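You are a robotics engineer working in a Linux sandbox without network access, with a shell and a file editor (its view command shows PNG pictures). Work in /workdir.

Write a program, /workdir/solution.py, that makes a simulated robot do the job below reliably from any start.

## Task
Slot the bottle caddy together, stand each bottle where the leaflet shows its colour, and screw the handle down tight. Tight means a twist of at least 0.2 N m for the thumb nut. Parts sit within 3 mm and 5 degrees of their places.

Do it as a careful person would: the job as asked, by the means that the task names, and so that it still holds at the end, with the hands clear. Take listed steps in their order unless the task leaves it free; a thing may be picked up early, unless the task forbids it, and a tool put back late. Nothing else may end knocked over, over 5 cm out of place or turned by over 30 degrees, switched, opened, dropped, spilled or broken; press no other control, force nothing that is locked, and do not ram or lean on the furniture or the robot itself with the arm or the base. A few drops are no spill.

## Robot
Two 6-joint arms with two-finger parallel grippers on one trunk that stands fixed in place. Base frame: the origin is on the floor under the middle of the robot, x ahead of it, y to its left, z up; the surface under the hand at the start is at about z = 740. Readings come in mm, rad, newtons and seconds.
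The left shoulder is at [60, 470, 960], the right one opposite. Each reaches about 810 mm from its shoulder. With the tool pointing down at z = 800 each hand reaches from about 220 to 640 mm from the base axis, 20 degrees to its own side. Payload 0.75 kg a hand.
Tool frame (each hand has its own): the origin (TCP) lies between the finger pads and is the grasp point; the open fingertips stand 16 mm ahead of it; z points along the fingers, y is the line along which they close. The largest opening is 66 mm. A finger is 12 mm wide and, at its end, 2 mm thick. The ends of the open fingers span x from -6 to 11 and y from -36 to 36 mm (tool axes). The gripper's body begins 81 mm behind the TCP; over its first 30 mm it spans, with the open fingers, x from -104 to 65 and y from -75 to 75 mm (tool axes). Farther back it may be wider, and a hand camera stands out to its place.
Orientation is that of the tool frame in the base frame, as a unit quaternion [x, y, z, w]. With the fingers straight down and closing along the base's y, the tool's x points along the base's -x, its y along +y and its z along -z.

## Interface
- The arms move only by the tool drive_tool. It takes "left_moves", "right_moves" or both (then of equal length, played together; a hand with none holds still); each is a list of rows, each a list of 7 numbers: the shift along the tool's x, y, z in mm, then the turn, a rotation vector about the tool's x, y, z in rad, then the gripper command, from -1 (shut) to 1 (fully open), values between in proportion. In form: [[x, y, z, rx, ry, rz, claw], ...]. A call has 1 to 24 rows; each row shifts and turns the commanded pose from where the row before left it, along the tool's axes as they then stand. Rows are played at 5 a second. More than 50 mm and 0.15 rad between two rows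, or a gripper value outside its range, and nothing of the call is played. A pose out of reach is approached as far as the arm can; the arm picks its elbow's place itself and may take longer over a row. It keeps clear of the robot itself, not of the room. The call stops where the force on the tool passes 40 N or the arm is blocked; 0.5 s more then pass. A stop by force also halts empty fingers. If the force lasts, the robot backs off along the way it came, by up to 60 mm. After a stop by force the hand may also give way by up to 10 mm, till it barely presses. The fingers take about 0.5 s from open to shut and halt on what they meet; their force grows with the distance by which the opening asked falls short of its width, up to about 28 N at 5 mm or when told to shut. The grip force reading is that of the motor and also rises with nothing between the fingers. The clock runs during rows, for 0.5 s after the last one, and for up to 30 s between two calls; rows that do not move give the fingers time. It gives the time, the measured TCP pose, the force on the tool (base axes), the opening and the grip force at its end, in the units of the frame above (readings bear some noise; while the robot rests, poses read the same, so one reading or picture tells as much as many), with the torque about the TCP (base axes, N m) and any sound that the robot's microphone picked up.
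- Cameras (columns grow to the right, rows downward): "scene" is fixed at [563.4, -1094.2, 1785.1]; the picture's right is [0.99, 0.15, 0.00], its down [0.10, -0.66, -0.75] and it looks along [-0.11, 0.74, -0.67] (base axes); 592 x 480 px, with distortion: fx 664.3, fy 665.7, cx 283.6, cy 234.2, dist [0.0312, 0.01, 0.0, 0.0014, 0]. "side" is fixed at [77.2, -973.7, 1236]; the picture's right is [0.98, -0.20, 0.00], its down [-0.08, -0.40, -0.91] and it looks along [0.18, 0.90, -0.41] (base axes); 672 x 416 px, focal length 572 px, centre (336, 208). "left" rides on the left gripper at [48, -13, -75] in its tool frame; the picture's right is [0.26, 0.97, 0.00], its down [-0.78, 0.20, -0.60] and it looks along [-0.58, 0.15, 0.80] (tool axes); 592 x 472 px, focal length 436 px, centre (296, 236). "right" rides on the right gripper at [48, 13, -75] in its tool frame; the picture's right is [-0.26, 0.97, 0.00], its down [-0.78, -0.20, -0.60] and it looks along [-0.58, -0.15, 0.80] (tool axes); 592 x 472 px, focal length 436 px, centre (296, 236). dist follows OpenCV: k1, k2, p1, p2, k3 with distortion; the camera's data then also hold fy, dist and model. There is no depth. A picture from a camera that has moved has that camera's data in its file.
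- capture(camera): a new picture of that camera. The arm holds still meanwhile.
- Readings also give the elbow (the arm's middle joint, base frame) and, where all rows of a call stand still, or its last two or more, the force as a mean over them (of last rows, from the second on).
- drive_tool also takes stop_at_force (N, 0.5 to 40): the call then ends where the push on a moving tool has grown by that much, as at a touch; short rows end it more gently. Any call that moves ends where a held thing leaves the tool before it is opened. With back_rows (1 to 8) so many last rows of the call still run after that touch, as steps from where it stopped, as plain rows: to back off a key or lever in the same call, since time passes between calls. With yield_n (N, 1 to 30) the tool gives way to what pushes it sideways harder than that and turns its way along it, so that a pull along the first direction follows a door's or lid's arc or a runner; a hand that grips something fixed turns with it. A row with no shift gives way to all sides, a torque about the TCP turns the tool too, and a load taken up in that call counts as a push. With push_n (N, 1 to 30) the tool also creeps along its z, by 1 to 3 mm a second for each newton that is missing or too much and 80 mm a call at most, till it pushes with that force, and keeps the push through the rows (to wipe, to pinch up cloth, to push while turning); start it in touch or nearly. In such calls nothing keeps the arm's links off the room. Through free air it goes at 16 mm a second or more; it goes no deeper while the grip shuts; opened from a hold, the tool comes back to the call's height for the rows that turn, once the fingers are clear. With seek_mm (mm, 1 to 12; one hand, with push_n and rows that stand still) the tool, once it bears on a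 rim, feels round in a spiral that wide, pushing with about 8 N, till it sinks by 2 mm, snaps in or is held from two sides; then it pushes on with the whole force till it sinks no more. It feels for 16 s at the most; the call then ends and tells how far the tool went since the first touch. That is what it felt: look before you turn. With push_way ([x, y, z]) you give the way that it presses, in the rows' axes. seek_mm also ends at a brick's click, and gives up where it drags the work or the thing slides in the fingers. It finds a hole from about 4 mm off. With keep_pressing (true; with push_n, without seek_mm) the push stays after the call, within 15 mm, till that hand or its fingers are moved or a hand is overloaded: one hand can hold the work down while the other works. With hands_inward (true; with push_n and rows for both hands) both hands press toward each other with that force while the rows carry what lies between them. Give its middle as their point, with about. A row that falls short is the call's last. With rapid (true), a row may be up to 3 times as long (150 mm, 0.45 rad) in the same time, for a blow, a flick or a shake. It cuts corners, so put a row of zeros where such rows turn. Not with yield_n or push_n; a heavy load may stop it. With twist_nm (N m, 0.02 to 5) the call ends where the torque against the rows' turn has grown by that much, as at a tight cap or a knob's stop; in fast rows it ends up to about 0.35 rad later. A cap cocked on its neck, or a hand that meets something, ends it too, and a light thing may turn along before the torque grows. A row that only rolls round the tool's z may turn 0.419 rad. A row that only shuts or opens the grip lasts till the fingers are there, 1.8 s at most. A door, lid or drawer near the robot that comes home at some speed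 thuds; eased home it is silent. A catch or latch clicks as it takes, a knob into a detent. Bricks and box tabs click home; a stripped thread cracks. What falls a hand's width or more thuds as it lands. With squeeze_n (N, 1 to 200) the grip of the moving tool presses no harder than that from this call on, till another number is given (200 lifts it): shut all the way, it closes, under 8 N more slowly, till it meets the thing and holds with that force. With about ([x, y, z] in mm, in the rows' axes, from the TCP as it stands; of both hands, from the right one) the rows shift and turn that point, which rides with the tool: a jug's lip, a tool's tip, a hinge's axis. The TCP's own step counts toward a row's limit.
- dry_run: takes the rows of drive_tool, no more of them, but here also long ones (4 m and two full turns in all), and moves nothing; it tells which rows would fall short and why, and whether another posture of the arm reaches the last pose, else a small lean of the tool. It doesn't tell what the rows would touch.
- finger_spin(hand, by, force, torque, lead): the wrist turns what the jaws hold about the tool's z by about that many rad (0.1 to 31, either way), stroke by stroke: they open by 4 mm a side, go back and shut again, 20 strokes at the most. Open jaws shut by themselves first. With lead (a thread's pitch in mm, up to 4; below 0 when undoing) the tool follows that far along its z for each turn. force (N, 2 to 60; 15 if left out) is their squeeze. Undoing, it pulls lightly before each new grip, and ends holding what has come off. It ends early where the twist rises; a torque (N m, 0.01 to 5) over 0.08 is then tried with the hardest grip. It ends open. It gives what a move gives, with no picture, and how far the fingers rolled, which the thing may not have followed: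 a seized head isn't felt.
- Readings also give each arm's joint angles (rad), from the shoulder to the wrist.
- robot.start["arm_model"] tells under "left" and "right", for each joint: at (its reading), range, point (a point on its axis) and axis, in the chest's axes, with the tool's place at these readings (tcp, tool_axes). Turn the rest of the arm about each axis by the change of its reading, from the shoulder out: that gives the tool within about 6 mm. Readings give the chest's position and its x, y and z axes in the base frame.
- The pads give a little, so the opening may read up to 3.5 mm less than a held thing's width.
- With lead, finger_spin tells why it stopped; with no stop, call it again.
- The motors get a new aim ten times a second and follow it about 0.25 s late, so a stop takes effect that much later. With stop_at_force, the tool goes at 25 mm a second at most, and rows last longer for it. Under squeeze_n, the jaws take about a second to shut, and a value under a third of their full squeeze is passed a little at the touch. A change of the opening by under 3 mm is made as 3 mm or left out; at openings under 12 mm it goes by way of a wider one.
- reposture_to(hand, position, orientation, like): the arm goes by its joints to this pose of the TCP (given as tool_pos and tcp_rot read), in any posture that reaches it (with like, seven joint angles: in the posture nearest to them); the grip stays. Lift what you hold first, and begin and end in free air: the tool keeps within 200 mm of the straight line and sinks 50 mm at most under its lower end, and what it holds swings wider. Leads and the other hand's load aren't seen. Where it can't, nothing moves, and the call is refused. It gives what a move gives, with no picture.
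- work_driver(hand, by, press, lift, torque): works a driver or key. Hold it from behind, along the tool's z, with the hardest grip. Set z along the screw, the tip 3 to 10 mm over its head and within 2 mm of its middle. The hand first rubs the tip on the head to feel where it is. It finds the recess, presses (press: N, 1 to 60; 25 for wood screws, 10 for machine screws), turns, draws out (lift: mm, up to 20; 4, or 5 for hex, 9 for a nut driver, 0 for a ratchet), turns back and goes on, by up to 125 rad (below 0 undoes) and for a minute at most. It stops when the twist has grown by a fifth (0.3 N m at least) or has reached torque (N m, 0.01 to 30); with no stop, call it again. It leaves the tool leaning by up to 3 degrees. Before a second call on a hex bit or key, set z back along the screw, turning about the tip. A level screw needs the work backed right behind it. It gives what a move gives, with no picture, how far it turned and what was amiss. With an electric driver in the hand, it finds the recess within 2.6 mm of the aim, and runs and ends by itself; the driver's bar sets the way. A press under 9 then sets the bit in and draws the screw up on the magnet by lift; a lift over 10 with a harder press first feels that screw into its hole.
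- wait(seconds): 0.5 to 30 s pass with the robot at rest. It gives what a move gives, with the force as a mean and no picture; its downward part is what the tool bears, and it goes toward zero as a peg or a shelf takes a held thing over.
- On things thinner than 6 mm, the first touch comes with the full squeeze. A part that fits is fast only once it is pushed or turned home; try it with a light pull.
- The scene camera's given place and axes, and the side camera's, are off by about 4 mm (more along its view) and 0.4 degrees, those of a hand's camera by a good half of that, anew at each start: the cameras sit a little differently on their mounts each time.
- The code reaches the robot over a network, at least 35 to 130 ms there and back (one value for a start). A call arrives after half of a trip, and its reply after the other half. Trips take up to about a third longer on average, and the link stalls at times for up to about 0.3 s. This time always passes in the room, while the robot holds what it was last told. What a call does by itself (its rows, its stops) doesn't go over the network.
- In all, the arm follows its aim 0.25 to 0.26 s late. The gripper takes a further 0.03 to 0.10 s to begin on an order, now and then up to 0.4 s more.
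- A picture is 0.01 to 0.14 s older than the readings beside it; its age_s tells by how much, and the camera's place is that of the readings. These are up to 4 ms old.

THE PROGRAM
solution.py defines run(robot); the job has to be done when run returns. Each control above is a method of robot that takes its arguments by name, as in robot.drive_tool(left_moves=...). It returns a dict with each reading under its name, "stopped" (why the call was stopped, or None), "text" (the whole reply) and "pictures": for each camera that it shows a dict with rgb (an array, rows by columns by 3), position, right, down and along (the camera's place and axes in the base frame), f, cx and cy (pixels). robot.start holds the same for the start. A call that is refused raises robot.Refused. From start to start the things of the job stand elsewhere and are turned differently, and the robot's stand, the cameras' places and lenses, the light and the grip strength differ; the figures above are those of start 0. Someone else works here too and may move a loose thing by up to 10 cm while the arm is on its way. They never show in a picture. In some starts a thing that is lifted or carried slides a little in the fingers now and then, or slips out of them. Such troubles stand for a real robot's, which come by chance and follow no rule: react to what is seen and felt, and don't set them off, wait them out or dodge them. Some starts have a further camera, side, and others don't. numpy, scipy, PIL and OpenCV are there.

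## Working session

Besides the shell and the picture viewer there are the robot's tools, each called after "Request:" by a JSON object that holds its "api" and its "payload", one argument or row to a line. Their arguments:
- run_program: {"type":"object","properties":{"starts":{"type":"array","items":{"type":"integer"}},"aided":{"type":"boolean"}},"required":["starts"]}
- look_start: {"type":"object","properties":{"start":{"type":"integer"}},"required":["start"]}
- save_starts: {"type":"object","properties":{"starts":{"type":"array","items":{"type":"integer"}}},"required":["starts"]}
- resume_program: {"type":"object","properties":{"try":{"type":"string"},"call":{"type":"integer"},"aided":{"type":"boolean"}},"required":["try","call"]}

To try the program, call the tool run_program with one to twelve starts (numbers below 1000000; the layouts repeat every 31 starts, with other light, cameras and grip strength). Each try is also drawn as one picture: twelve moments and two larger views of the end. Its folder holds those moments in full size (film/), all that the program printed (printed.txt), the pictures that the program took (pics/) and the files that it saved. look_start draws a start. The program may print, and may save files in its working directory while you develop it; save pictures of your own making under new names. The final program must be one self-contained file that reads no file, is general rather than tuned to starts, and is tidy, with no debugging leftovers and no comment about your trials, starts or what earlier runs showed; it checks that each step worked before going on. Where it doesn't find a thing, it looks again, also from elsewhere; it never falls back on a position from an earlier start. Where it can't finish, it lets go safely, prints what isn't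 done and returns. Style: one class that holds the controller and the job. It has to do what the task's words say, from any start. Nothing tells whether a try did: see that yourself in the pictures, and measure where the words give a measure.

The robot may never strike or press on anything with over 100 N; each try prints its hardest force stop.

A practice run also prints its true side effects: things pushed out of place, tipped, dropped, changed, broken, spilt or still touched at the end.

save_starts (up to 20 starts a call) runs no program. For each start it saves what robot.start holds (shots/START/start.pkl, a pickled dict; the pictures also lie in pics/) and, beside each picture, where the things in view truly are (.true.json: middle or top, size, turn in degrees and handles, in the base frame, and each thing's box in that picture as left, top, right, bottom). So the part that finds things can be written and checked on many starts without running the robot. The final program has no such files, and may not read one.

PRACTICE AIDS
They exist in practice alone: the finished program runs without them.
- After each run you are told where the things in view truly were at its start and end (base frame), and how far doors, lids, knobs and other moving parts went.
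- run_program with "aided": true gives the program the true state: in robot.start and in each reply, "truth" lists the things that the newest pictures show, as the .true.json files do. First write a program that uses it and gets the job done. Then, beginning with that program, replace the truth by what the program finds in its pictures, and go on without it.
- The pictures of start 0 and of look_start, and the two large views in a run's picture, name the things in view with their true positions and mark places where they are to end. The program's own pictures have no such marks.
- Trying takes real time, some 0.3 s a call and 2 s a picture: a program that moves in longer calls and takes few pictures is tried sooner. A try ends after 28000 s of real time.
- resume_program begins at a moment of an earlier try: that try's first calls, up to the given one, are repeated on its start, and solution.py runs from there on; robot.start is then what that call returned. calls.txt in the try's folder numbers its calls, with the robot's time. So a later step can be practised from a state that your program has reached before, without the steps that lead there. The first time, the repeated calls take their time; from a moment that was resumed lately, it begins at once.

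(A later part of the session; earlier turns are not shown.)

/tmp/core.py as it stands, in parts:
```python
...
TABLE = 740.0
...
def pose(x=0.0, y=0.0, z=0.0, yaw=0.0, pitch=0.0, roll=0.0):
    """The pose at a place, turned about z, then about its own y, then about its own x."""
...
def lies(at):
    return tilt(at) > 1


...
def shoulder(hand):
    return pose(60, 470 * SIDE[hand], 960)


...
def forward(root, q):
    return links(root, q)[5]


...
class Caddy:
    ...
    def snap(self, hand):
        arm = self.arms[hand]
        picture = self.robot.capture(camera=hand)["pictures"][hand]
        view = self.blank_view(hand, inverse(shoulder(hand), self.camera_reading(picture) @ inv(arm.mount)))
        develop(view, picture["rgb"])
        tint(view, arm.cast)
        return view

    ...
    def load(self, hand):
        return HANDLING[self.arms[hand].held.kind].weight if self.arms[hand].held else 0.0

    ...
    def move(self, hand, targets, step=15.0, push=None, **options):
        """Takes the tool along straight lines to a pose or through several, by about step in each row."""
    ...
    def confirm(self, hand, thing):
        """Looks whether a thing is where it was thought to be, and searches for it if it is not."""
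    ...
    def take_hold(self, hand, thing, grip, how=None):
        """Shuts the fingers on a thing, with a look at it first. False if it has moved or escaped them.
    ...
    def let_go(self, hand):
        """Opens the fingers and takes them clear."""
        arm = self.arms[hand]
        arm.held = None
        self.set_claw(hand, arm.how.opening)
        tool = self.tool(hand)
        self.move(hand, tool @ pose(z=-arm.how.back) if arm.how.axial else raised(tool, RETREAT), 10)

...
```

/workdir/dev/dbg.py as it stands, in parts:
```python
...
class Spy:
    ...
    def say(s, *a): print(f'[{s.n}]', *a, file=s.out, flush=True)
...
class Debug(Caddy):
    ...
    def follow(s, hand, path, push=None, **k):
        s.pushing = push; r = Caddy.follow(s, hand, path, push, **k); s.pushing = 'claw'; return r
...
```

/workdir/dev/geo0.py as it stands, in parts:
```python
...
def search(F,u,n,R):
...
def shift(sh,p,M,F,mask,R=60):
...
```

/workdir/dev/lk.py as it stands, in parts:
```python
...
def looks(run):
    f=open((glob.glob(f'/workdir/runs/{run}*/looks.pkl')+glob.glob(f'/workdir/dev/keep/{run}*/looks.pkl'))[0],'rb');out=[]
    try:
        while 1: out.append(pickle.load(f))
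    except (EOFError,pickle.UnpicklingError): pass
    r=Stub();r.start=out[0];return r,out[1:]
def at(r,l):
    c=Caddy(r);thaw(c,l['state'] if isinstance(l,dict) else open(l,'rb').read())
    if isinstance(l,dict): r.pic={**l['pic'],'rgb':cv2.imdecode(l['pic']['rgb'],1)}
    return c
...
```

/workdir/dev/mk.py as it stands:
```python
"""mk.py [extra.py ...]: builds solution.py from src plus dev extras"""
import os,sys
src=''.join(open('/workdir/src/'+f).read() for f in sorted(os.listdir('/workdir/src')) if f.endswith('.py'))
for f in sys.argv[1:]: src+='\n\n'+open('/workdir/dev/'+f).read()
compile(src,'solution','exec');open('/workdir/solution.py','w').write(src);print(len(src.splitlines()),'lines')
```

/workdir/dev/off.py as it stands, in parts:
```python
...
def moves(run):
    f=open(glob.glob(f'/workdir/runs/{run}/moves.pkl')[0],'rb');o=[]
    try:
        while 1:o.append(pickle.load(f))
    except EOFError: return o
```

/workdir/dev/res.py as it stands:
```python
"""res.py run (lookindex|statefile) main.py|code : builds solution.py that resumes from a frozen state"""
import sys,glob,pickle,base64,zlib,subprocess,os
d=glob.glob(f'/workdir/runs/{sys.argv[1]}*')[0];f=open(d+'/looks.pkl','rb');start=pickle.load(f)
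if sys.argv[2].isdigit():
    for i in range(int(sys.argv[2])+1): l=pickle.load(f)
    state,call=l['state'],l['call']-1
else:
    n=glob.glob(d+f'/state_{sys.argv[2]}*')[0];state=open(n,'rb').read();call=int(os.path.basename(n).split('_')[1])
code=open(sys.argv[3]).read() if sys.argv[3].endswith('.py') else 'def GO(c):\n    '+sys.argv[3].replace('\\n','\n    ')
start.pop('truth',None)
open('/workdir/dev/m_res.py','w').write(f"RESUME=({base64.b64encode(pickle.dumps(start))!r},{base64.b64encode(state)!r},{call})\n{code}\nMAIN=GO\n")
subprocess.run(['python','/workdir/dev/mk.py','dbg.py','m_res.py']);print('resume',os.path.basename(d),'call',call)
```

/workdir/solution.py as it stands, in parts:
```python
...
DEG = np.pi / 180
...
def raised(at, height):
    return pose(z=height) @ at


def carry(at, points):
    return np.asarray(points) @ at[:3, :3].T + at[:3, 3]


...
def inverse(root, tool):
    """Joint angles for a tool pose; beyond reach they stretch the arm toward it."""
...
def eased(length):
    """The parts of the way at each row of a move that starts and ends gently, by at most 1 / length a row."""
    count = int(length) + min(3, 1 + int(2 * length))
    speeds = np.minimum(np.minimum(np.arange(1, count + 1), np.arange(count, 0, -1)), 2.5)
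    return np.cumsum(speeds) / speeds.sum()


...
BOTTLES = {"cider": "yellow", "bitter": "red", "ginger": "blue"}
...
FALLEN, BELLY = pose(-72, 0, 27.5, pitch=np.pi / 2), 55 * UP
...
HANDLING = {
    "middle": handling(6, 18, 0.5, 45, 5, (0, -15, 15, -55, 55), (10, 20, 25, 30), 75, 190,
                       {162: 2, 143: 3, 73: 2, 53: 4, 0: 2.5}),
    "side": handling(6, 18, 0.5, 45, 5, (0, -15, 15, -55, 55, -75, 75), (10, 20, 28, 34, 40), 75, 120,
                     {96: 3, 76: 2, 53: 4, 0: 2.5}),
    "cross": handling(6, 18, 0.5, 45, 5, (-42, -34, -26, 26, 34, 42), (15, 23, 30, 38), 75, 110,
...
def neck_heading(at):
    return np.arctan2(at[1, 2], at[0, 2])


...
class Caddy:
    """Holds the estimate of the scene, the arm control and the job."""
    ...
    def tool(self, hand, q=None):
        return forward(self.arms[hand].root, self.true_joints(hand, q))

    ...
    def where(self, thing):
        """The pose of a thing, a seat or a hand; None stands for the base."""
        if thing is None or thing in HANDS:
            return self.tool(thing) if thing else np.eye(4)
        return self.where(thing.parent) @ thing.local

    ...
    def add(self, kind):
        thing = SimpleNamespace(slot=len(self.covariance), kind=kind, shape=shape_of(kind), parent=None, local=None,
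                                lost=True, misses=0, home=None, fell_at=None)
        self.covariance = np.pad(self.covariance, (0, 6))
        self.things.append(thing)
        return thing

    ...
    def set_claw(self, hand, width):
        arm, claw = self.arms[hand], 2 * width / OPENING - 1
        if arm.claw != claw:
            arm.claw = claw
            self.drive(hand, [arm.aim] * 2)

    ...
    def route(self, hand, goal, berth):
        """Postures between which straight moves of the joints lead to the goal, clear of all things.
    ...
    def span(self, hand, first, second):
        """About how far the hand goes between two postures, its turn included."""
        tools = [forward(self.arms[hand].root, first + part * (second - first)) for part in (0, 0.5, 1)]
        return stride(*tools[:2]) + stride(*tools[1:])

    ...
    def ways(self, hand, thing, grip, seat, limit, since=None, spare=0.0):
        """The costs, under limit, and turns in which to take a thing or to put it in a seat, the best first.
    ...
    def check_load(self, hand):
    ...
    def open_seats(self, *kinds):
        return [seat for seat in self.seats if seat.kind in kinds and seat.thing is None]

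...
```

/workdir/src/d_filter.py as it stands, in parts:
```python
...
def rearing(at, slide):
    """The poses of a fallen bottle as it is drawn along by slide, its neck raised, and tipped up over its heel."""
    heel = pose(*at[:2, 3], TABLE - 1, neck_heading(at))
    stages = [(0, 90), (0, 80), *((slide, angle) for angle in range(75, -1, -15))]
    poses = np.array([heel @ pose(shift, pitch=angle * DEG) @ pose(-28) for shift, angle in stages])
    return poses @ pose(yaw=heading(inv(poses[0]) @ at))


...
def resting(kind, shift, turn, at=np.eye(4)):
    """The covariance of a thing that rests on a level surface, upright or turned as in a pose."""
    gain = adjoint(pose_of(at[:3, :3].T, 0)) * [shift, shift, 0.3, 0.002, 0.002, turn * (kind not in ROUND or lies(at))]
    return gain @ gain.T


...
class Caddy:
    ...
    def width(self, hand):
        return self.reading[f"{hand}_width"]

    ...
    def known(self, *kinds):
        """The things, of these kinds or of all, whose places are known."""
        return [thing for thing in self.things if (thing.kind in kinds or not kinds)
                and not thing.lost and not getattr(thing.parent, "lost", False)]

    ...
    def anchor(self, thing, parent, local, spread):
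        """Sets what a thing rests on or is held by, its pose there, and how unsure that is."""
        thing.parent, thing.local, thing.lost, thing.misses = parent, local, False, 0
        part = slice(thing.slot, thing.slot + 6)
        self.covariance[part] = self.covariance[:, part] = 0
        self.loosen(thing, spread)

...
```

```bash
cd /workdir && cat > dev/m_bd.py <<'E'
def drop_on_way(c, hand, seat, part):
    arm = c.arms[hand]; thing = arm.held
    turn = (c.ways(hand, thing, inv(thing.local), seat, 90, c.tool(hand), 8) or [(0, np.eye(4))])[0][1]
    goal = inverse(arm.root, raised(c.where(seat) @ turn @ inv(thing.local), seat.entry))
    path = c.route(hand, goal, 22) or c.route(hand, goal, 10)
    if path:
        qs = [a + p * (b - a) for a, b in zip(path, path[1:]) for p in eased(c.span(hand, a, b) / 18)]
        n = max(1, int(part * len(qs))); c.follow(hand, qs[:n])
        arm.claw = 0.3; c.follow(hand, qs[n - 1:n + 3])
    print('DROP', thing.kind, f'{part:.2f}', c.where(thing)[:3, 3].round()); c.say('DROP', thing.kind)
    c.set_claw(hand, HANDLING[thing.kind].width + 14); c.set_claw(hand, 0); c.check_load(hand)
DROPPED = set()
STAGES = (("middle", "side"), ("cross",), (*BOTTLES,))
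def approach(c, hand, seat):
    thing = c.arms[hand].held
    if seat.parent is c.frame and thing.kind in BOTTLES and thing.slot not in DROPPED:
        DROPPED.add(thing.slot); drop_on_way(c, hand, seat, np.random.default_rng(c.robot.n).uniform(0.05, 0.6))
    return Caddy.approach(c, hand, seat)
def assemble(c):
    Caddy.assemble(c)
    for seat in c.open_seats('handle', 'nut'): seat.kind = 'none'
HAULED = set()
def choose_rearing(c, thing, at, limit):
    p = Caddy.choose_rearing(c, thing, at, limit)
    if limit == 30:
        print('  lies', thing.kind, carry(at, BELLY)[:2].round(), round(neck_heading(at) / DEG), p and round(p.cost))
        if thing.slot not in HAULED: HAULED.add(thing.slot); return None
    return p
def choose_haul(c, thing, at):
    p = Caddy.choose_haul(c, thing, at); print('  haul', p and (carry(p.end, BELLY)[:2].round(), round(neck_heading(p.end) / DEG))); return p
Debug.approach, Debug.assemble, Debug.choose_rearing, Debug.choose_haul = approach, assemble, choose_rearing, choose_haul
TROUBLES = []
def attempt(c, step, *a):
    try: step(*a)
    except (RuntimeError, c.robot.Refused) as e:
        if 'slipped' not in str(e): print('Trouble:', e); TROUBLES.append(e)
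        if len(TROUBLES) >= 3:
            for seat in c.seats: seat.kind = 'none'
        return False
    return True
Debug.attempt = attempt
E
python dev/mk.py; awk 'length>120' solution.py; python dev/mk.py dbg.py m_bd.py
```

```text
2566 lines
2707 lines
```

Request:
{"api": "run_program", "payload": {
  "starts": [324,325,326,330],
  "aided": true
}}

```text
start 324: the program ran to its end; ended at 1968 s after 1096 calls; force stops 0; side effects: hb stubby cider was dropped, not set down; hb stubby ginger was dropped, not set down; hb stubby ginger was dropped, not set down; picture: runs/054_start324/film.png
truly, at the start (base frame, mm): caddy frame middle [459.0, 141.0, 834.0], turned 4.0 degrees; side board middle [308.0, 347.0, 779.0], turned -94.0 degrees; side board middle [346.0, 345.0, 779.0], turned -94.0 degrees; middle board middle [384.0, 342.0, 779.0], turned -94.0 degrees; cross board middle [422.0, 340.0, 779.0], turned -94.0 degrees; cross board middle [460.0, 337.0, 779.0], turned -94.0 degrees; bitter stubby bottle middle [579.0, -349.0, 812.0], turned -8.0 degrees; bitter stubby bottle middle [591.0, -37.0, 812.0], turned 159.0 degrees; cider stubby bottle middle [425.0, -251.0, 812.0], turned 35.0 degrees; cider stubby bottle middle [357.0, -349.0, 812.0], turned -173.0 degrees; ginger stubby bottle middle [460.0, -63.0, 812.0], turned 38.0 degrees; ginger stubby bottle middle [692.0, -213.0, 812.0], turned -17.0 degrees; handle bar middle [610.0, 394.0, 747.0], turned 106.0 degrees; thumb nut middle [478.0, -146.0, 747.0], turned -6.0 degrees; thumb nut middle [333.0, -47.0, 747.0], turned 8.0 degrees; board stand middle [384.0, 342.0, 751.0], turned -94.0 degrees
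truly, at the end (base frame, mm): caddy frame middle [394.0, -142.0, 834.0], turned 82.0 degrees; side board middle [462.0, -150.0, 783.0], turned 82.0 degrees; side board middle [327.0, -132.0, 783.0], turned -98.0 degrees; middle board middle [395.0, -141.0, 783.0], turned 83.0 degrees; cross board middle [390.0, -175.0, 783.0], turned -7.0 degrees; cross board middle [399.0, -108.0, 783.0], turned -8.0 degrees; bitter stubby bottle middle [419.0, -213.0, 824.0], turned 65.0 degrees; bitter stubby bottle middle [369.0, -70.0, 824.0], turned -159.0 degrees; cider stubby bottle middle [361.0, -138.0, 824.0], turned 80.0 degrees; cider stubby bottle middle [428.0, -145.0, 824.0], turned -149.0 degrees; ginger stubby bottle middle [437.0, -79.0, 824.0], turned 98.0 degrees; ginger stubby bottle middle [353.0, -205.0, 824.0], turned -1.0 degrees; handle bar middle [610.0, 394.0, 747.0], turned 106.0 degrees; thumb nut middle [546.0, -263.0, 747.0], turned -39.0 degrees; thumb nut middle [559.0, -458.0, 747.0], turned -48.0 degrees; board stand middle [381.0, 343.0, 751.0], turned -93.0 degrees
DROP cider 0.18 [ 384. -320.  892.]
DROP cider 0.46 [ 506. -325.  952.]
  lies cider [ 439. -343.] 175 22
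  haul (array([ 359., -343.]), 175)
  lies cider [ 361. -343.] 175 6
DROP bitter 0.12 [ 554. -313.  811.]
DROP bitter 0.10 [ 547. -145.  856.]
  lies bitter [599. -74.] 44 None
  haul (array([ 559., -143.]), 44)
  lies bitter [ 555. -137.] 41 13
DROP ginger 0.26 [ 472. -306.  877.]
  lies ginger [ 382. -365.] -173 1
  haul (array([ 422., -365.]), -173)
  lies ginger [ 426. -365.] -174 1
DROP ginger 0.52 [ 468. -221.  964.]
Trouble: can't find the ginger
  lies ginger [ 597. -235.] -11 14
  haul (array([ 562., -215.]), -11)
  lies ginger [ 598. -234.] -11 15
The caddy is assembled, filled and screwed tight.
bottles -1.0,-0.2|-0.6,-0.8  1.3,1.5|1.8,-0.1  -0.4,-0.1|-0.2,0.8  -0.0,0.4|1.2,-0.6  -0.2,-0.8|-0.1,-2.2  -0.5,0.7|0.4,0.2 twists []
calls 1096 looks 452 cpu 369

start 325: the program ran to its end; ended at 1960 s after 1121 calls; force stops 0; side effects: hb stubby ginger on the floor; hb stubby cider was dropped, not set down; hb stubby ginger was dropped, not set down; hb stubby bitter was dropped, not set down; picture: runs/054_start325/film.png
truly, at the start (base frame, mm): caddy frame middle [601.0, 55.0, 834.0], turned -74.0 degrees; side board middle [427.0, 384.0, 779.0], turned -93.0 degrees; side board middle [465.0, 382.0, 779.0], turned -93.0 degrees; middle board middle [503.0, 380.0, 779.0], turned -93.0 degrees; cross board middle [541.0, 378.0, 779.0], turned -93.0 degrees; cross board middle [579.0, 377.0, 779.0], turned -93.0 degrees; bitter stubby bottle middle [370.0, -207.0, 812.0], turned 23.0 degrees; bitter stubby bottle middle [571.0, -439.0, 812.0], turned 86.0 degrees; cider stubby bottle middle [472.0, -326.0, 812.0], turned 44.0 degrees; cider stubby bottle middle [678.0, -153.0, 812.0], turned 150.0 degrees; ginger stubby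 bottle middle [526.0, -133.0, 812.0], turned 49.0 degrees; ginger stubby bottle middle [574.0, -310.0, 812.0], turned 11.0 degrees; handle bar middle [671.0, 330.0, 747.0], turned -88.0 degrees; thumb nut middle [448.0, -5.0, 747.0], turned -115.0 degrees; thumb nut middle [573.0, 239.0, 747.0], turned -15.0 degrees; board stand middle [503.0, 380.0, 751.0], turned -93.0 degrees
truly, at the end (base frame, mm): caddy frame middle [400.0, -100.0, 834.0], turned -93.0 degrees; side board middle [332.0, -96.0, 783.0], turned -92.0 degrees; side board middle [468.0, -102.0, 783.0], turned -93.0 degrees; middle board middle [400.0, -99.0, 783.0], turned -93.0 degrees; cross board middle [399.0, -133.0, 783.0], turned -2.0 degrees; cross board middle [402.0, -65.0, 783.0], turned -3.0 degrees; bitter stubby bottle middle [432.0, -169.0, 824.0], turned 92.0 degrees; bitter stubby bottle middle [369.0, -30.0, 824.0], turned 117.0 degrees; cider stubby bottle middle [433.0, -100.0, 824.0], turned 78.0 degrees; cider stubby bottle middle [366.0, -97.0, 824.0], turned 178.0 degrees; ginger stubby bottle middle [-73.0, -445.0, 27.0], turned -99.0 degrees; ginger stubby bottle middle [437.0, -33.0, 824.0], turned 70.0 degrees; handle bar middle [671.0, 330.0, 747.0], turned -88.0 degrees; thumb nut middle [364.0, -337.0, 747.0], turned 170.0 degrees; thumb nut middle [620.0, 546.0, 747.0], turned 30.0 degrees; board stand middle [502.0, 381.0, 751.0], turned -93.0 degrees
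DROP cider 0.29 [ 485. -267.  890.]
DROP cider 0.33 [ 495. -132.  912.]
DROP bitter 0.58 [ 479. -288.  957.]
  lies bitter [ 528. -237.] 66 8
  haul (array([ 548., -202.]), 66)
  lies bitter [ 551. -207.] 65 5
DROP bitter 0.13 [ 389. -379.  807.]
DROP ginger 0.08 [ 563. -265.  830.]
DROP ginger 0.52 [ 318. -244.  987.]
Trouble: can't find the ginger
Trouble: can't find the ginger
Trouble: can't find the ginger
The caddy is assembled, filled and screwed tight.
bottles  twists []
calls 1121 looks 462 cpu 258

start 326: the program ran to its end; ended at 1475 s after 877 calls; force stops 0; side effects: hb stubby ginger was dropped, not set down; hb stubby cider was dropped, not set down; hb stubby ginger was dropped, not set down; hb stubby bitter was dropped, not set down; picture: runs/054_start326/film.png
truly, at the start (base frame, mm): caddy frame middle [468.0, -35.0, 834.0], turned 76.0 degrees; side board middle [339.0, 297.0, 779.0], turned -112.0 degrees; side board middle [375.0, 283.0, 779.0], turned -112.0 degrees; middle board middle [410.0, 269.0, 779.0], turned -112.0 degrees; cross board middle [445.0, 255.0, 779.0], turned -112.0 degrees; cross board middle [481.0, 241.0, 779.0], turned -112.0 degrees; bitter stubby bottle middle [284.0, -415.0, 812.0], turned 66.0 degrees; bitter stubby bottle middle [542.0, -332.0, 812.0], turned 61.0 degrees; cider stubby bottle middle [302.0, -520.0, 812.0], turned 156.0 degrees; cider stubby bottle middle [529.0, -238.0, 812.0], turned 161.0 degrees; ginger stubby bottle middle [383.0, -238.0, 812.0], turned 13.0 degrees; ginger stubby bottle middle [281.0, -178.0, 812.0], turned -73.0 degrees; handle bar middle [551.0, 230.0, 747.0], turned -102.0 degrees; thumb nut middle [249.0, -57.0, 747.0], turned -67.0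 degrees; thumb nut middle [363.0, 97.0, 747.0], turned 160.0 degrees; board stand middle [410.0, 269.0, 751.0], turned -112.0 degrees
truly, at the end (base frame, mm): caddy frame middle [336.0, -59.0, 834.0], turned 177.0 degrees; side board middle [340.0, 10.0, 783.0], turned -3.0 degrees; side board middle [332.0, -127.0, 783.0], turned -3.0 degrees; middle board middle [336.0, -58.0, 783.0], turned -3.0 degrees; cross board middle [302.0, -57.0, 783.0], turned -94.0 degrees; cross board middle [371.0, -60.0, 783.0], turned -93.0 degrees; bitter stubby bottle middle [268.0, -90.0, 824.0], turned 46.0 degrees; bitter stubby bottle middle [406.0, -29.0, 824.0], turned 79.0 degrees; cider stubby bottle middle [338.0, -25.0, 824.0], turned -143.0 degrees; cider stubby bottle middle [334.0, -92.0, 824.0], turned -129.0 degrees; ginger stubby bottle middle [403.0, -96.0, 824.0], turned 61.0 degrees; ginger stubby bottle middle [271.0, -21.0, 824.0], turned -39.0 degrees; handle bar middle [551.0, 230.0, 747.0], turned -102.0 degrees; thumb nut middle [258.0, -301.0, 747.0], turned -7.0 degrees; thumb nut middle [518.0, -442.0, 747.0], turned -170.0 degrees; board stand middle [410.0, 269.0, 751.0], turned -112.0 degrees
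DROP cider 0.09 [ 370. -486.  859.]
DROP cider 0.49 [ 419. -166.  921.]
DROP bitter 0.46 [ 412. -136.  961.]
DROP bitter 0.21 [ 298. -339.  867.]
DROP ginger 0.37 [ 408. -174.  873.]
  lies ginger [ 325. -179.] 170 None
  haul (array([ 305., -213.]), 170)
  lies ginger [ 304. -210.] 171 4
DROP ginger 0.30 [ 408. -232.  892.]
The caddy is assembled, filled and screwed tight.
bottles 0.6,0.6|0.3,-0.9  0.3,1.1|-0.2,-0.1  -1.1,0.8|-1.7,0.5  -0.8,0.6|-0.3,0.4  -1.4,0.9|-0.8,-0.6  -0.5,-0.0|-1.1,-0.5 twists []
calls 877 looks 364 cpu 218

start 330: the program ran to its end; ended at 1539 s after 892 calls; force stops 0; side effects: hb stubby ginger was dropped, not set down; hb stubby cider was dropped, not set down; hb stubby bitter was dropped, not set down; hb stubby bitter was dropped, not set down; picture: runs/054_start330/film.png
truly, at the start (base frame, mm): caddy frame middle [431.0, -19.0, 834.0], turned 155.0 degrees; side board middle [311.0, 311.0, 779.0], turned -98.0 degrees; side board middle [349.0, 306.0, 779.0], turned -98.0 degrees; middle board middle [386.0, 300.0, 779.0], turned -98.0 degrees; cross board middle [424.0, 295.0, 779.0], turned -98.0 degrees; cross board middle [462.0, 290.0, 779.0], turned -98.0 degrees; bitter stubby bottle middle [656.0, -183.0, 812.0], turned -34.0 degrees; bitter stubby bottle middle [508.0, -264.0, 812.0], turned -146.0 degrees; cider stubby bottle middle [353.0, -437.0, 812.0], turned 174.0 degrees; cider stubby bottle middle [362.0, -344.0, 812.0], turned 86.0 degrees; ginger stubby bottle middle [363.0, -221.0, 812.0], turned 52.0 degrees; ginger stubby bottle middle [559.0, -437.0, 812.0], turned -80.0 degrees; handle bar middle [626.0, 276.0, 747.0], turned 123.0 degrees; thumb nut middle [560.0,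 142.0, 747.0], turned -69.0 degrees; thumb nut middle [377.0, 166.0, 747.0], turned 75.0 degrees; board stand middle [386.0, 300.0, 751.0], turned -98.0 degrees
truly, at the end (base frame, mm): caddy frame middle [376.0, -39.0, 834.0], turned 172.0 degrees; side board middle [385.0, 29.0, 783.0], turned -8.0 degrees; side board middle [366.0, -106.0, 783.0], turned -8.0 degrees; middle board middle [376.0, -39.0, 783.0], turned -8.0 degrees; cross board middle [410.0, -43.0, 783.0], turned -98.0 degrees; cross board middle [343.0, -34.0, 783.0], turned -98.0 degrees; bitter stubby bottle middle [305.0, -64.0, 824.0], turned -138.0 degrees; bitter stubby bottle middle [449.0, -14.0, 824.0], turned -71.0 degrees; cider stubby bottle middle [381.0, -6.0, 824.0], turned 136.0 degrees; cider stubby bottle middle [373.0, -74.0, 824.0], turned 154.0 degrees; ginger stubby bottle middle [313.0, 4.0, 824.0], turned 96.0 degrees; ginger stubby bottle middle [438.0, -83.0, 824.0], turned -51.0 degrees; handle bar middle [626.0, 276.0, 747.0], turned 123.0 degrees; thumb nut middle [560.0, 142.0, 747.0], turned -69.0 degrees; thumb nut middle [377.0, 166.0, 747.0], turned 75.0 degrees; board stand middle [385.0, 301.0, 751.0], turned -98.0 degrees
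DROP cider 0.35 [ 391. -388.  958.]
  lies cider [ 355. -517.] -119 1
  haul (array([ 395., -517.]), -119)
  lies cider [ 392. -515.] -119 1
DROP cider 0.07 [ 392. -311.  838.]
DROP bitter 0.47 [ 410. -106.  936.]
  lies bitter [ 418. -220.] -82 27
  haul None
  lies bitter [ 417. -220.] -82 None
  haul None
  lies bitter [ 443. -257.] -103 2
  lies bitter [ 431. -253.] -93 5
DROP bitter 0.49 [ 453. -117.  944.]
  lies bitter [ 449. -296.] -104 1
  haul (array([ 489., -296.]), -104)
  lies bitter [ 489. -293.] -103 1
  lies bitter [ 405. -259.] -113 13
  lies bitter [ 405. -258.] -113 16
DROP ginger 0.18 [ 549. -327.  840.]
DROP ginger 0.48 [ 343. -127.  925.]
The caddy is assembled, filled and screwed tight.
bottles 0.0,-0.5|0.4,-0.6  1.5,-1.1|1.9,-1.1  -0.1,0.3|0.8,0.9  0.7,-0.5|1.2,-0.6  -0.5,0.1|-0.4,-0.2  -0.5,-1.3|-0.5,-0.9 twists []
calls 892 looks 355 cpu 225
```

```bash
cd /workdir && for s in 324 330; do echo == $s; grep -v "^\[[0-9]*\]     drive_ l" runs/054_start$s/log.txt | awk '/STAND_UP/{f=1;n=0} f{ if(n<14 && ($0 !~ /drive_/ || /STOP/ || / g 2/)) print; n++} /FILL/{f=0}' | cut -c1-170 | tail -$([ $s = 324 ] && echo 16 || echo 70); done
```

```text
== 324
[800]   look#318 r gin88/60 gin66/59 nut70/91 | moved []
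[1004] STAND_UP ginger[ 542.8 -224.   768.4]
[1004] TAKE_HOLD right ginger[ 542.8 -224.   768.4]  
[1006]   look#412 r !gin59/16 nut78/60 | moved []
[1008] FIND ginger[ 542.8 -224.   768.4] 
[1008] find -> False
[1008] SURVEY
[1050] STAND_UP ginger[ 543.6 -224.   767.9]
[1050] TAKE_HOLD right ginger[ 543.6 -224.   767.9]  
[1054]   look#434 r gin57/89 nut68/87 | moved []
[1056]     drive_ r 2  t1895 [ 679.1 -250.9  768.9] F [-5.7 -2.   2.2] Mz -0.01 g 26.6 w 27.3  
[1056] take_hold -> True
[1057]     drive_ r 24  t1901 [ 714.3 -258.5  859.3] F [ 7.   2.  -1.7] Mz 0.02 g 27.1 w 27.4  
[1058]     drive_ r 13  t1904 [ 612.2 -234.5  886.4] F [4.9 2.4 0.8] Mz 0.03 g 27.2 w 27.0  
[1061]   look#435 r fra69/60 sid50/89 cro75/71 gin60/63 nut58/88 | moved ['gin[-3.   3.  -0.3 -0.   0.   0. ]']
[1061] FILL ginger[ 352.3 -206.5  751.5]
== 330
[285]   look#117 r cid66/79 cid66/46 bit71/60 gin75/60 | moved []
[287]     drive_ r 2  t493 [ 353.4 -513.5  773.3] F [-0.4 -0.9  4.5] Mz -0.02 g 21.5 w 56.5  
[287] take_hold -> True
[288]     drive_ r 7  t495 [ 391.1 -513.9  773.3] F [-5.4 -0.9  5.3] Mz -0.03 g 21.9 w 56.5  
[291]   look#118 r cid67/47 bit77/60 gin82/60 | moved []
[291] STAND_UP cider[ 419.2 -467.   767.7]
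[291] TAKE_HOLD right cider[ 419.2 -467.   767.7]  
[295]   look#119 r cid68/89 | moved []
[297]     drive_ r 2  t508 [ 349.6 -589.3  766.1] F [ 0.7 -0.6  4. ] Mz -0.03 g 22.5 w 25.9  
[297] take_hold -> True
[298]     drive_ r 24  t514 [ 412.9 -483.6  884.2] F [-3.7 -1.7  8.9] Mz -0.01 g 21.6 w 25.3  
[299]     drive_ r 6  t516 [ 432.5 -445.6  883.5] F [-5.6 -1.6  9.5] Mz 0.1 g 22.0 w 25.1  
[302]   look#120 r cid72/64 bit78/60 gin84/60 | moved ['cid[ 1.8  3.5  0.3  0.  -0.   0. ]']
[480] STAND_UP bitter[ 410.6 -165.8  767.4]
[480] TAKE_HOLD right bitter[ 410.6 -165.8  767.4]  
[484]   look#197 r bit71/65 | moved []
[486]     drive_ r 2  t832 [ 428.4 -309.   766.4] F [0.6 0.5 4. ] Mz -0.02 g 22.3 w 24.1  
[488] take_hold -> False
[488] STAND_UP bitter[ 409.6 -165.8  767.4]
[488] TAKE_HOLD right bitter[ 409.6 -165.8  767.4]  
[491]   look#198 r bit79/91 | moved []
[493]     drive_ r 2  t845 [ 427.4 -308.1  765.4] F [-4.7 -0.9  4.1] Mz 0.04 g 21.8 w 26.2  
[493] take_hold -> True
[494]     drive_ r 24  t848 [ 435.1 -368.4  796.5] F [ 1.9  0.5 -1.7] Mz -0.06 g 17.4 w 0.0 STOP stopped in row 14 (right hand): the held thing left the tool; the command
[495]     repost r 0  t849 [ 434.8 -368.3  796.8] F [-1.6  0.3  0.2] Mz -0.01 g 17.7 w 0.0  
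[498]   look#199 r  | moved []
[502] STAND_UP bitter[ 455.  -203.5  767.5]
[502] TAKE_HOLD right bitter[ 455.  -203.5  767.5]  
[505]   look#201 r fra43/60 sid83/60 bit73/86 | moved ['bit[ 0.  -9.4 -0.3 -6.6  0.   0. ]']
[507]   look#202 r bit74/84 | moved ['bit[  0.  -12.   -0.7 -10.    0.   -0. ]']
[509]     drive_ r 2  t872 [ 423.  -339.8  767. ] F [-2.1 -1.1  1.8] Mz -0.03 g 22.0 w 25.3  
[511] take_hold -> False
[511] STAND_UP bitter[ 434.1 -198.5  767.5]
[511] TAKE_HOLD right bitter[ 434.1 -198.5  767.5]  
[514]   look#203 r bit77/91 | moved ['bit[-0.  -2.3 -1.1 -1.1 -0.  -0. ]']
[516]     drive_ r 2  t887 [ 422.5 -341.   766.1] F [-2.8 -1.2  5. ] Mz 0.08 g 22.2 w 27.1  
[516] take_hold -> True
[517]     drive_ r 24  t893 [ 427.4 -213.6  879.6] F [-3.2 -2.1  0.2] Mz -0.05 g 17.4 w 0.0 STOP stopped in row 24 (right hand): the held thing left the tool; the command
[518]     repost r 0  t894 [ 426.8 -214.1  879.6] F [-1.  -1.4 -1. ] Mz -0.02 g 17.7 w 0.0  
[521]   look#204 r fra92/60 cro88/60 gin69/66 bit78/59 | moved ['gin[-3.9 -1.1 -0.  -0.1 -0.  -0. ]', 'bit[ -4.9 -20.7  -0.    0.    0.    0. ]']
[521] FILL bitter[448.3 -12.5 751.5]
[615] STAND_UP bitter[ 462.5 -242.6  767.3]
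[615] TAKE_HOLD right bitter[ 462.5 -242.6  767.3]  
[618]   look#245 r bit61/62 gin79/60 | moved []
[620]     drive_ r 2  t1065 [ 447.2 -301.   770. ] F [-4.8 -2.6  2.4] Mz -0.06 g 22.1 w 55.6  
[620] take_hold -> True
[621]     drive_ r 7  t1068 [ 485.2 -299.3  769.7] F [-4.1 -0.7  6. ] Mz 0.03 g 22.1 w 55.6  
[624]   look#246 r bit65/59 | moved []
[624] STAND_UP bitter[ 501.7 -239.   766.8]
[624] TAKE_HOLD right bitter[ 501.7 -239.   766.8]  
[628]   look#247 r bit64/85 gin67/60 | moved []
[630]     drive_ r 2  t1084 [ 468.6 -377.2  766.5] F [2.5 1.9 5.2] Mz -0.06 g 22.1 w 27.0  
[630] take_hold -> True
[631]     drive_ r 24  t1090 [ 489.4 -282.4  874. ] F [ 0.6 -0.1 -1.5] Mz 0.0 g 17.4 w 0.0 STOP stopped in row 24 (right hand): the held thing left the tool; the commande
[632]     repost r 0  t1091 [ 490.1 -282.3  874.7] F [2.3 1.2 1. ] Mz -0.02 g 17.5 w 0.0  
[635]   look#248 r fra85/79 !bit15/20 | moved []
[675] STAND_UP bitter[ 426.9 -208.1  767.1]
[675] TAKE_HOLD right bitter[ 426.9 -208.1  767.1]  
[679]   look#268 r bit72/61 | moved []
[681]     drive_ r 2  t1178 [ 368.3 -340.5  765.9] F [ 0.5 -0.3  3.1] Mz 0.02 g 22.3 w 25.1  
[683] take_hold -> False
[683] STAND_UP bitter[ 426.8 -207.2  766.9]
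[683] TAKE_HOLD right bitter[ 426.8 -207.2  766.9]  
[686]   look#269 r bit68/84 | moved []
[688]     drive_ r 2  t1189 [ 369.7 -339.4  766.3] F [-1.8  0.6  2.3] Mz -0.05 g 21.6 w 27.1  
[688] take_hold -> True
[689]     drive_ r 24  t1195 [ 351.2 -376.1  856.5] F [ 0.2  0.  -6.1] Mz -0.04 g 21.7 w 27.1  
[690]     drive_ r 13  t1198 [ 394.  -280.8  877.3] F [-3.7 -2.1  3.3] Mz 0.1 g 21.9 w 27.1  
[693]   look#270 r fra94/60 bit74/56 gin67/76 | moved []
[693] FILL bitter[304.2 -61.8 751.7]
```

```bash
cd /workdir && cat > /tmp/v.py <<'E'
from lk import *
import re
for d in sorted(glob.glob('/workdir/runs/0[345]*/log.txt')):
    txt=open(d).read()
    if 'STAND_UP' not in txt: continue
    run=d.split('/')[-2];r,L=looks(run);M=[];f=open(os.path.dirname(d)+'/moves.pkl','rb')
    try:
        while 1: M.append(pickle.load(f))
    except EOFError: pass
    for m in re.finditer(r'\[(\d+)\] STAND_UP (\w+)',txt):
        part=txt[m.end():m.end()+4000].split('STAND_UP')[0].split('FILL')[0];k=re.search(r'look#(\d+)',part)
        if not k: continue
        l=L[int(k.group(1))];mv=[x for x in M if l['call']<x['call']<l['call']+9 and len(x['cmd'])>16]
        if not mv: continue
        try: c=at(r,l)
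        except Exception as e: continue
        ts=[t for t in c.known(m.group(2)) if lies(t.local)];mv=mv[0];h=mv['hand']
        if not ts: continue
        a,b=(forward(shoulder(h),q) for q in (mv['q0'],mv['cmd'][-1]))
        if b[2,3]<850: continue
        g=inv(ts[0].local)@c.tool(h,mv['q0']);ax0=a[:3,:3].T@ts[0].local[:3,2];ax1=b[2,:3]
        print(run,m.group(1),'first',round(np.degrees(np.arctan2(ax0[0],-ax0[2]))),'last',round(np.degrees(np.arctan2(ax1[0],-ax1[2]))),'rolltilt',round(np.degrees(np.arcsin(a[2,1]))),'grip',g[:3,3].round(1),'rows',len(mv['cmd']),'ok',mv['ok'],re.findall(r'g (2\d\.\d) w (\S+)',part)[:3])
E
dev/py /tmp/v.py
```

```text
036_start147 581 first -63 last 22 rolltilt -1 grip [  3.1   4.7 140.4] rows 30 ok True []
037_start147 581 first -63 last 22 rolltilt -1 grip [  3.3   3.5 142.3] rows 30 ok True []
037_start147 596 first 125 last -24 rolltilt 11 grip [  4.4   1.2 136.1] rows 51 ok True []
037_start147 612 first 92 last -24 rolltilt -4 grip [  1.3   2.2 136.5] rows 32 ok False [('24.9', '0.0'), ('25.5', '0.0')]
038_start204 82 first -91 last -1 rolltilt -18 grip [  1.5   0.4 140.6] rows 30 ok True [('24.8', '25.6'), ('24.6', '23.5'), ('24.7', '23.4')]
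040_start219 570 first 90 last -26 rolltilt 3 grip [  0.7   0.7 136.1] rows 32 ok False [('25.3', '0.0'), ('25.4', '0.0')]
053_start351 69 first 117 last 22 rolltilt -29 grip [  2.4  -0.6 137.4] rows 36 ok True [('26.2', '26.9'), ('26.1', '26.9'), ('26.1', '26.9')]
054_start324 477 first -66 last -4 rolltilt -1 grip [-63.1   5.4 186.6] rows 19 ok True [('27.0', '54.2'), ('27.2', '54.2')]
054_start324 487 first 90 last -1 rolltilt 2 grip [ -1.6  -0.6 139.2] rows 33 ok True [('26.6', '26.7'), ('26.8', '25.5'), ('27.0', '24.8')]
054_start324 684 first -121 last -28 rolltilt 1 grip [ -1.3  -0.3 142.8] rows 33 ok True [('26.8', '27.0'), ('27.2', '27.0'), ('26.8', '26.9')]
054_start324 789 first 90 last -27 rolltilt 1 grip [  0.7  -0.5 139.8] rows 32 ok True [('27.2', '26.5'), ('26.9', '25.6'), ('26.6', '24.8')]
054_start324 1050 first 120 last 27 rolltilt -16 grip [  0.8   0.8 138.2] rows 37 ok True [('26.6', '27.3'), ('27.1', '27.4'), ('27.2', '27.0')]
054_start325 610 first -121 last -27 rolltilt -2 grip [ -2.1   0.2 141. ] rows 33 ok True []
054_start326 744 first 120 last 24 rolltilt 15 grip [  2.5  -2.9 135.4] rows 30 ok True []
054_start330 291 first 121 last 25 rolltilt -2 grip [  2.1  -0.3 138.4] rows 30 ok True [('22.5', '25.9'), ('21.6', '25.3'), ('22.0', '25.1')]
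054_start330 488 first -60 last 25 rolltilt -2 grip [  1.4   1.4 142.3] rows 37 ok False [('21.8', '26.2')]
054_start330 511 first -60 last 25 rolltilt -2 grip [  1.    0.5 141.7] rows 30 ok False [('22.2', '27.1')]
054_start330 624 first 121 last -1 rolltilt -3 grip [  0.1  -1.1 139.2] rows 35 ok False [('22.1', '27.0')]
054_start330 683 first -61 last 25 rolltilt -2 grip [ -0.9   2.1 142.6] rows 37 ok True [('21.6', '27.1'), ('21.7', '27.1'), ('21.9', '27.1')]
```

```bash
cd /workdir && cat > /tmp/go.py <<'E'
def GO(c):
    t=[t for t in c.known('bitter') if lies(t.local)][0];at=c.where(t)
    plan=c.choose_rearing(t,at,30);h=plan.hand
    print(c.take_hold(h,t,inv(at)@plan.tools[0],plan.how));shift=c.where(t)@inv(at);c.snap(h)
    for tool in shift@plan.tools[1:]:
        ok=c.move(h,tool,10,np.zeros(3));c.snap(h);x=[x for x in c.robot.truth if 'bitter' in x['name']];x=min(x,key=lambda x:norm(x['centre']-tool[:3,3]))
        print(ok,c.width(h),np.array(c.reading[h+'_contact_force']),'err',(c.tool(h)-tool)[:3,3],x['centre'],x['tilt'],x['foot_top_z'])
E
dev/py res.py 054_start330 247 /tmp/go.py
```

```text
2676 lines
resume 054_start330 call 627
```

Request:
{"api": "resume_program", "payload": {
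  "try": "054_start330",
  "call": 627,
  "aided": true
}}

```text
start 330: the program ran to its end; ended at 1103 s after 20 calls; force stops 0; side effects: hb stubby bitter is still touched; hb stubby bitter was dropped, not set down; hb stubby bitter was dropped, not set down; hb stubby cider was dropped, not set down; picture: runs/055_start330/film.png
truly, at the start (base frame, mm): caddy frame middle [431.0, -19.0, 834.0], turned 155.0 degrees; side board middle [311.0, 311.0, 779.0], turned -98.0 degrees; side board middle [349.0, 306.0, 779.0], turned -98.0 degrees; middle board middle [386.0, 300.0, 779.0], turned -98.0 degrees; cross board middle [424.0, 295.0, 779.0], turned -98.0 degrees; cross board middle [462.0, 290.0, 779.0], turned -98.0 degrees; bitter stubby bottle middle [656.0, -183.0, 812.0], turned -34.0 degrees; bitter stubby bottle middle [508.0, -264.0, 812.0], turned -146.0 degrees; cider stubby bottle middle [353.0, -437.0, 812.0], turned 174.0 degrees; cider stubby bottle middle [362.0, -344.0, 812.0], turned 86.0 degrees; ginger stubby bottle middle [363.0, -221.0, 812.0], turned 52.0 degrees; ginger stubby bottle middle [559.0, -437.0, 812.0], turned -80.0 degrees; handle bar middle [626.0, 276.0, 747.0], turned 123.0 degrees; thumb nut middle [560.0, 142.0, 747.0], turned -69.0 degrees; thumb nut middle [377.0, 166.0, 747.0], turned 75.0 degrees; board stand middle [386.0, 300.0, 751.0], turned -98.0 degrees
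truly, at the end (base frame, mm): caddy frame middle [376.0, -39.0, 834.0], turned 172.0 degrees; side board middle [385.0, 28.0, 783.0], turned -8.0 degrees; side board middle [367.0, -106.0, 783.0], turned -8.0 degrees; middle board middle [376.0, -40.0, 783.0], turned -8.0 degrees; cross board middle [410.0, -44.0, 783.0], turned -98.0 degrees; cross board middle [343.0, -35.0, 783.0], turned -98.0 degrees; bitter stubby bottle middle [506.0, -213.0, 814.0], turned -17.0 degrees; bitter stubby bottle middle [449.0, -14.0, 824.0], turned -71.0 degrees; cider stubby bottle middle [381.0, -6.0, 824.0], turned 136.0 degrees; cider stubby bottle middle [373.0, -74.0, 824.0], turned 154.0 degrees; ginger stubby bottle middle [358.0, -223.0, 812.0], turned 48.0 degrees; ginger stubby bottle middle [559.0, -437.0, 812.0], turned -80.0 degrees; handle bar middle [626.0, 276.0, 747.0], turned 123.0 degrees; thumb nut middle [560.0, 142.0, 747.0], turned -69.0 degrees; thumb nut middle [377.0, 166.0, 747.0], turned 75.0 degrees; board stand middle [385.0, 301.0, 751.0], turned -98.0 degrees
True
True 26.6 [-4.1 -2.1 -0.5] err [-0.4  0.1 -1. ] [484.0, -307.0, 778.0] 82 [736.0, 819.0]
True 26.6 [-3.8 -2.9 -0.6] err [-0.2 -0.3 -1. ] [485.0, -304.0, 783.0] 77 [736.0, 830.0]
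True 26.2 [ 4.5  0.4 -1.9] err [-1.9 -3.3 -4.7] [488.0, -290.0, 795.0] 64 [736.0, 855.0]
True 25.8 [ 0.2 -0.3 -2. ] err [-0.1 -4.6 -3. ] [494.0, -271.0, 806.0] 49 [736.0, 877.0]
True 26.8 [ 0.6 -0.4 -1.9] err [-0.2 -2.1 -2. ] [497.0, -253.0, 814.0] 34 [737.0, 890.0]
True 26.6 [-1.1 -0.9 -4.5] err [-0.7  0.3  1.3] [501.0, -232.0, 816.0] 14 [739.0, 893.0]
True 26.2 [-5.8 -2.9  6.1] err [ 0.2 -1.2  3.5] [506.0, -213.0, 814.0] 5 [739.0, 889.0]
bottles 0.7,-0.5|0.4,-0.6  1.0,-0.7|1.9,-1.1  0.2,0.9|0.8,0.9 twists []
calls 647 looks 9 cpu 2
```

```bash
cd /workdir && cat > /tmp/v.py <<'E'
from lk import *
r,L=looks(sys.argv[1]);ims=[cv2.rotate(cv2.imdecode(l['pic']['rgb'],1)[:,:,::-1],cv2.ROTATE_180)[172:472,140:460] for l in L[-9:-1]]
cv2.imwrite('/workdir/view/a.png',np.vstack([np.hstack(ims[:4]),np.hstack(ims[4:])]))
E
dev/py /tmp/v.py 055
```

```text
(no output)
```

View /workdir/view/a.png

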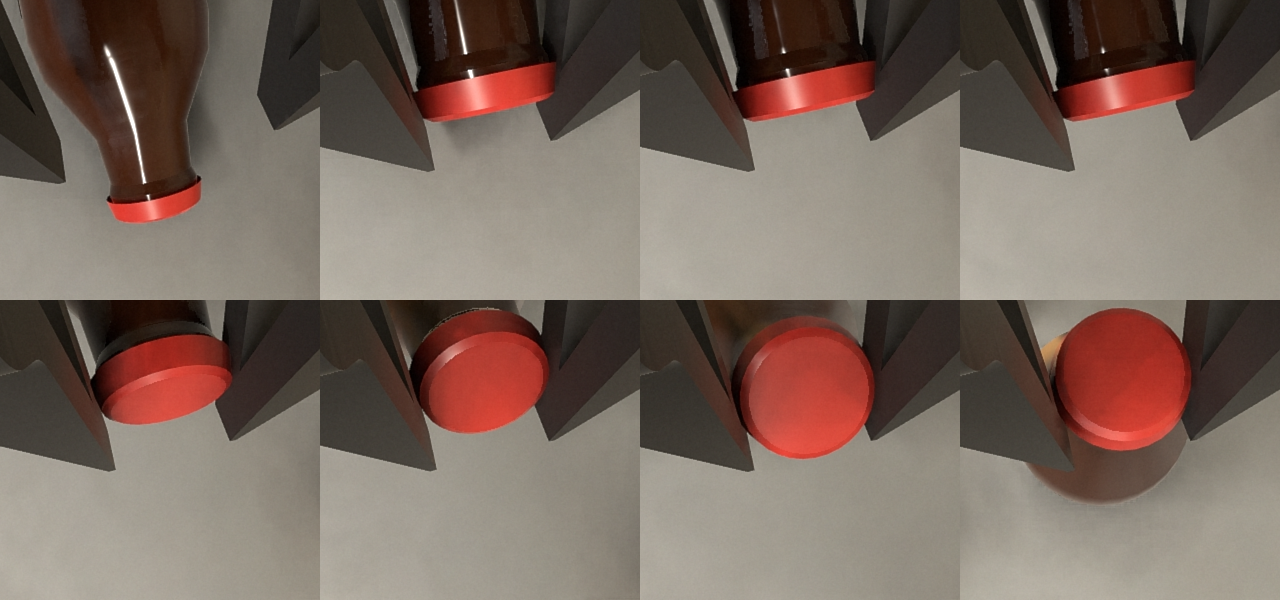

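```bash
cd /workdir && cat > /tmp/go.py <<'E'
def GO(c):
    t=[t for t in c.known('bitter') if lies(t.local)][0]
    for step,dz in [(10,0),(5,0),(10,-3),(5,-3)]*4:
        for _ in range(3):
            at=c.where(t)
            if t.lost or not lies(at): print('not lying');return
            plan=c.choose_rearing(t,at,60);h=plan.hand;c.snags=[]
            g=inv(at)@plan.tools[0]
            poses=[p for p in (rearing(at,s) for s in (0,30,60,100)) if np.allclose(p[-1],plan.end)][0]
            tools=poses@pose(z=dz)@inv(poses)@plan.tools
            if c.take_hold(h,t,inv(at)@tools[0],plan.how): break
            print('  no hold')
        shift=c.where(t)@inv(at);w=c.width(h);ok=c.move(h,shift@tools[1:],step,np.zeros(3))
        print(step,dz,'first',round(np.degrees(np.arctan2(g[2,0],-g[2,2]))),'last',round(np.degrees(np.arctan2(tools[-1][2,0],-tools[-1][2,2]))),ok,w,c.width(h),np.array(c.reading[h+'_contact_force']))
        c.anchor(t,None,pose(*(shift@plan.end)[:2,3],TABLE),resting(t.kind,10,0));c.snap(h);c.let_go(h);c.confirm(h,t)
        if not t.lost and not lies(t.local):
            s2=c.where(t)@inv(pose(*(shift@plan.end)[:2,3],TABLE))@shift
            if c.take_hold(h,t,inv(c.where(t))@s2@tools[-1],plan.how):
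                c.move(h,s2@tools[-2::-1],7,np.zeros(3));c.anchor(t,None,s2@at,resting(t.kind,10,.15,s2@at));c.let_go(h);c.confirm(h,t)
E
dev/py res.py 054_start330 247 /tmp/go.py
```

```text
2688 lines
resume 054_start330 call 627
```

Request:
{"api": "resume_program", "payload": {
  "try": "054_start330",
  "call": 627,
  "aided": true
}}

```text
start 330: the program ran to its end; ended at 1180 s after 53 calls; force stops 0; side effects: hb stubby bitter was dropped, not set down; hb stubby bitter was dropped, not set down; hb stubby cider was dropped, not set down; picture: runs/056_start330/film.png
truly, at the start (base frame, mm): caddy frame middle [431.0, -19.0, 834.0], turned 155.0 degrees; side board middle [311.0, 311.0, 779.0], turned -98.0 degrees; side board middle [349.0, 306.0, 779.0], turned -98.0 degrees; middle board middle [386.0, 300.0, 779.0], turned -98.0 degrees; cross board middle [424.0, 295.0, 779.0], turned -98.0 degrees; cross board middle [462.0, 290.0, 779.0], turned -98.0 degrees; bitter stubby bottle middle [656.0, -183.0, 812.0], turned -34.0 degrees; bitter stubby bottle middle [508.0, -264.0, 812.0], turned -146.0 degrees; cider stubby bottle middle [353.0, -437.0, 812.0], turned 174.0 degrees; cider stubby bottle middle [362.0, -344.0, 812.0], turned 86.0 degrees; ginger stubby bottle middle [363.0, -221.0, 812.0], turned 52.0 degrees; ginger stubby bottle middle [559.0, -437.0, 812.0], turned -80.0 degrees; handle bar middle [626.0, 276.0, 747.0], turned 123.0 degrees; thumb nut middle [560.0, 142.0, 747.0], turned -69.0 degrees; thumb nut middle [377.0, 166.0, 747.0], turned 75.0 degrees; board stand middle [386.0, 300.0, 751.0], turned -98.0 degrees
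truly, at the end (base frame, mm): caddy frame middle [376.0, -39.0, 834.0], turned 172.0 degrees; side board middle [385.0, 28.0, 783.0], turned -8.0 degrees; side board middle [367.0, -106.0, 783.0], turned -8.0 degrees; middle board middle [376.0, -40.0, 783.0], turned -8.0 degrees; cross board middle [410.0, -44.0, 783.0], turned -98.0 degrees; cross board middle [343.0, -35.0, 783.0], turned -98.0 degrees; bitter stubby bottle middle [507.0, -148.0, 767.0], turned -9.0 degrees; bitter stubby bottle middle [449.0, -14.0, 824.0], turned -71.0 degrees; cider stubby bottle middle [381.0, -6.0, 824.0], turned 136.0 degrees; cider stubby bottle middle [373.0, -74.0, 824.0], turned 154.0 degrees; ginger stubby bottle middle [358.0, -223.0, 812.0], turned 48.0 degrees; ginger stubby bottle middle [559.0, -437.0, 812.0], turned -80.0 degrees; handle bar middle [626.0, 276.0, 747.0], turned 123.0 degrees; thumb nut middle [560.0, 142.0, 747.0], turned -69.0 degrees; thumb nut middle [377.0, 166.0, 747.0], turned 75.0 degrees; board stand middle [385.0, 301.0, 751.0], turned -98.0 degrees
10 0 first 120 last 0 False 26.2 0.0 [ 1.6  0.  -0.6]
 AttributeError("'NoneType' object has no attribute 'hand'")
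bottles 0.7,-0.5|0.4,-0.6  0.9,-0.7|1.9,-1.1  0.2,0.9|0.8,0.9 twists []
calls 680 looks 22 cpu 17
```

```bash
cd /workdir && sed -i 's/\[(10,0),(5,0),(10,-3),(5,-3)\]\*4/[(4,0),(4,-3)]*4+[(10,-3)]*4+[(10,0)]*3/' /tmp/go.py && dev/py res.py 054_start330 247 /tmp/go.py
```

```text
2688 lines
resume 054_start330 call 627
```

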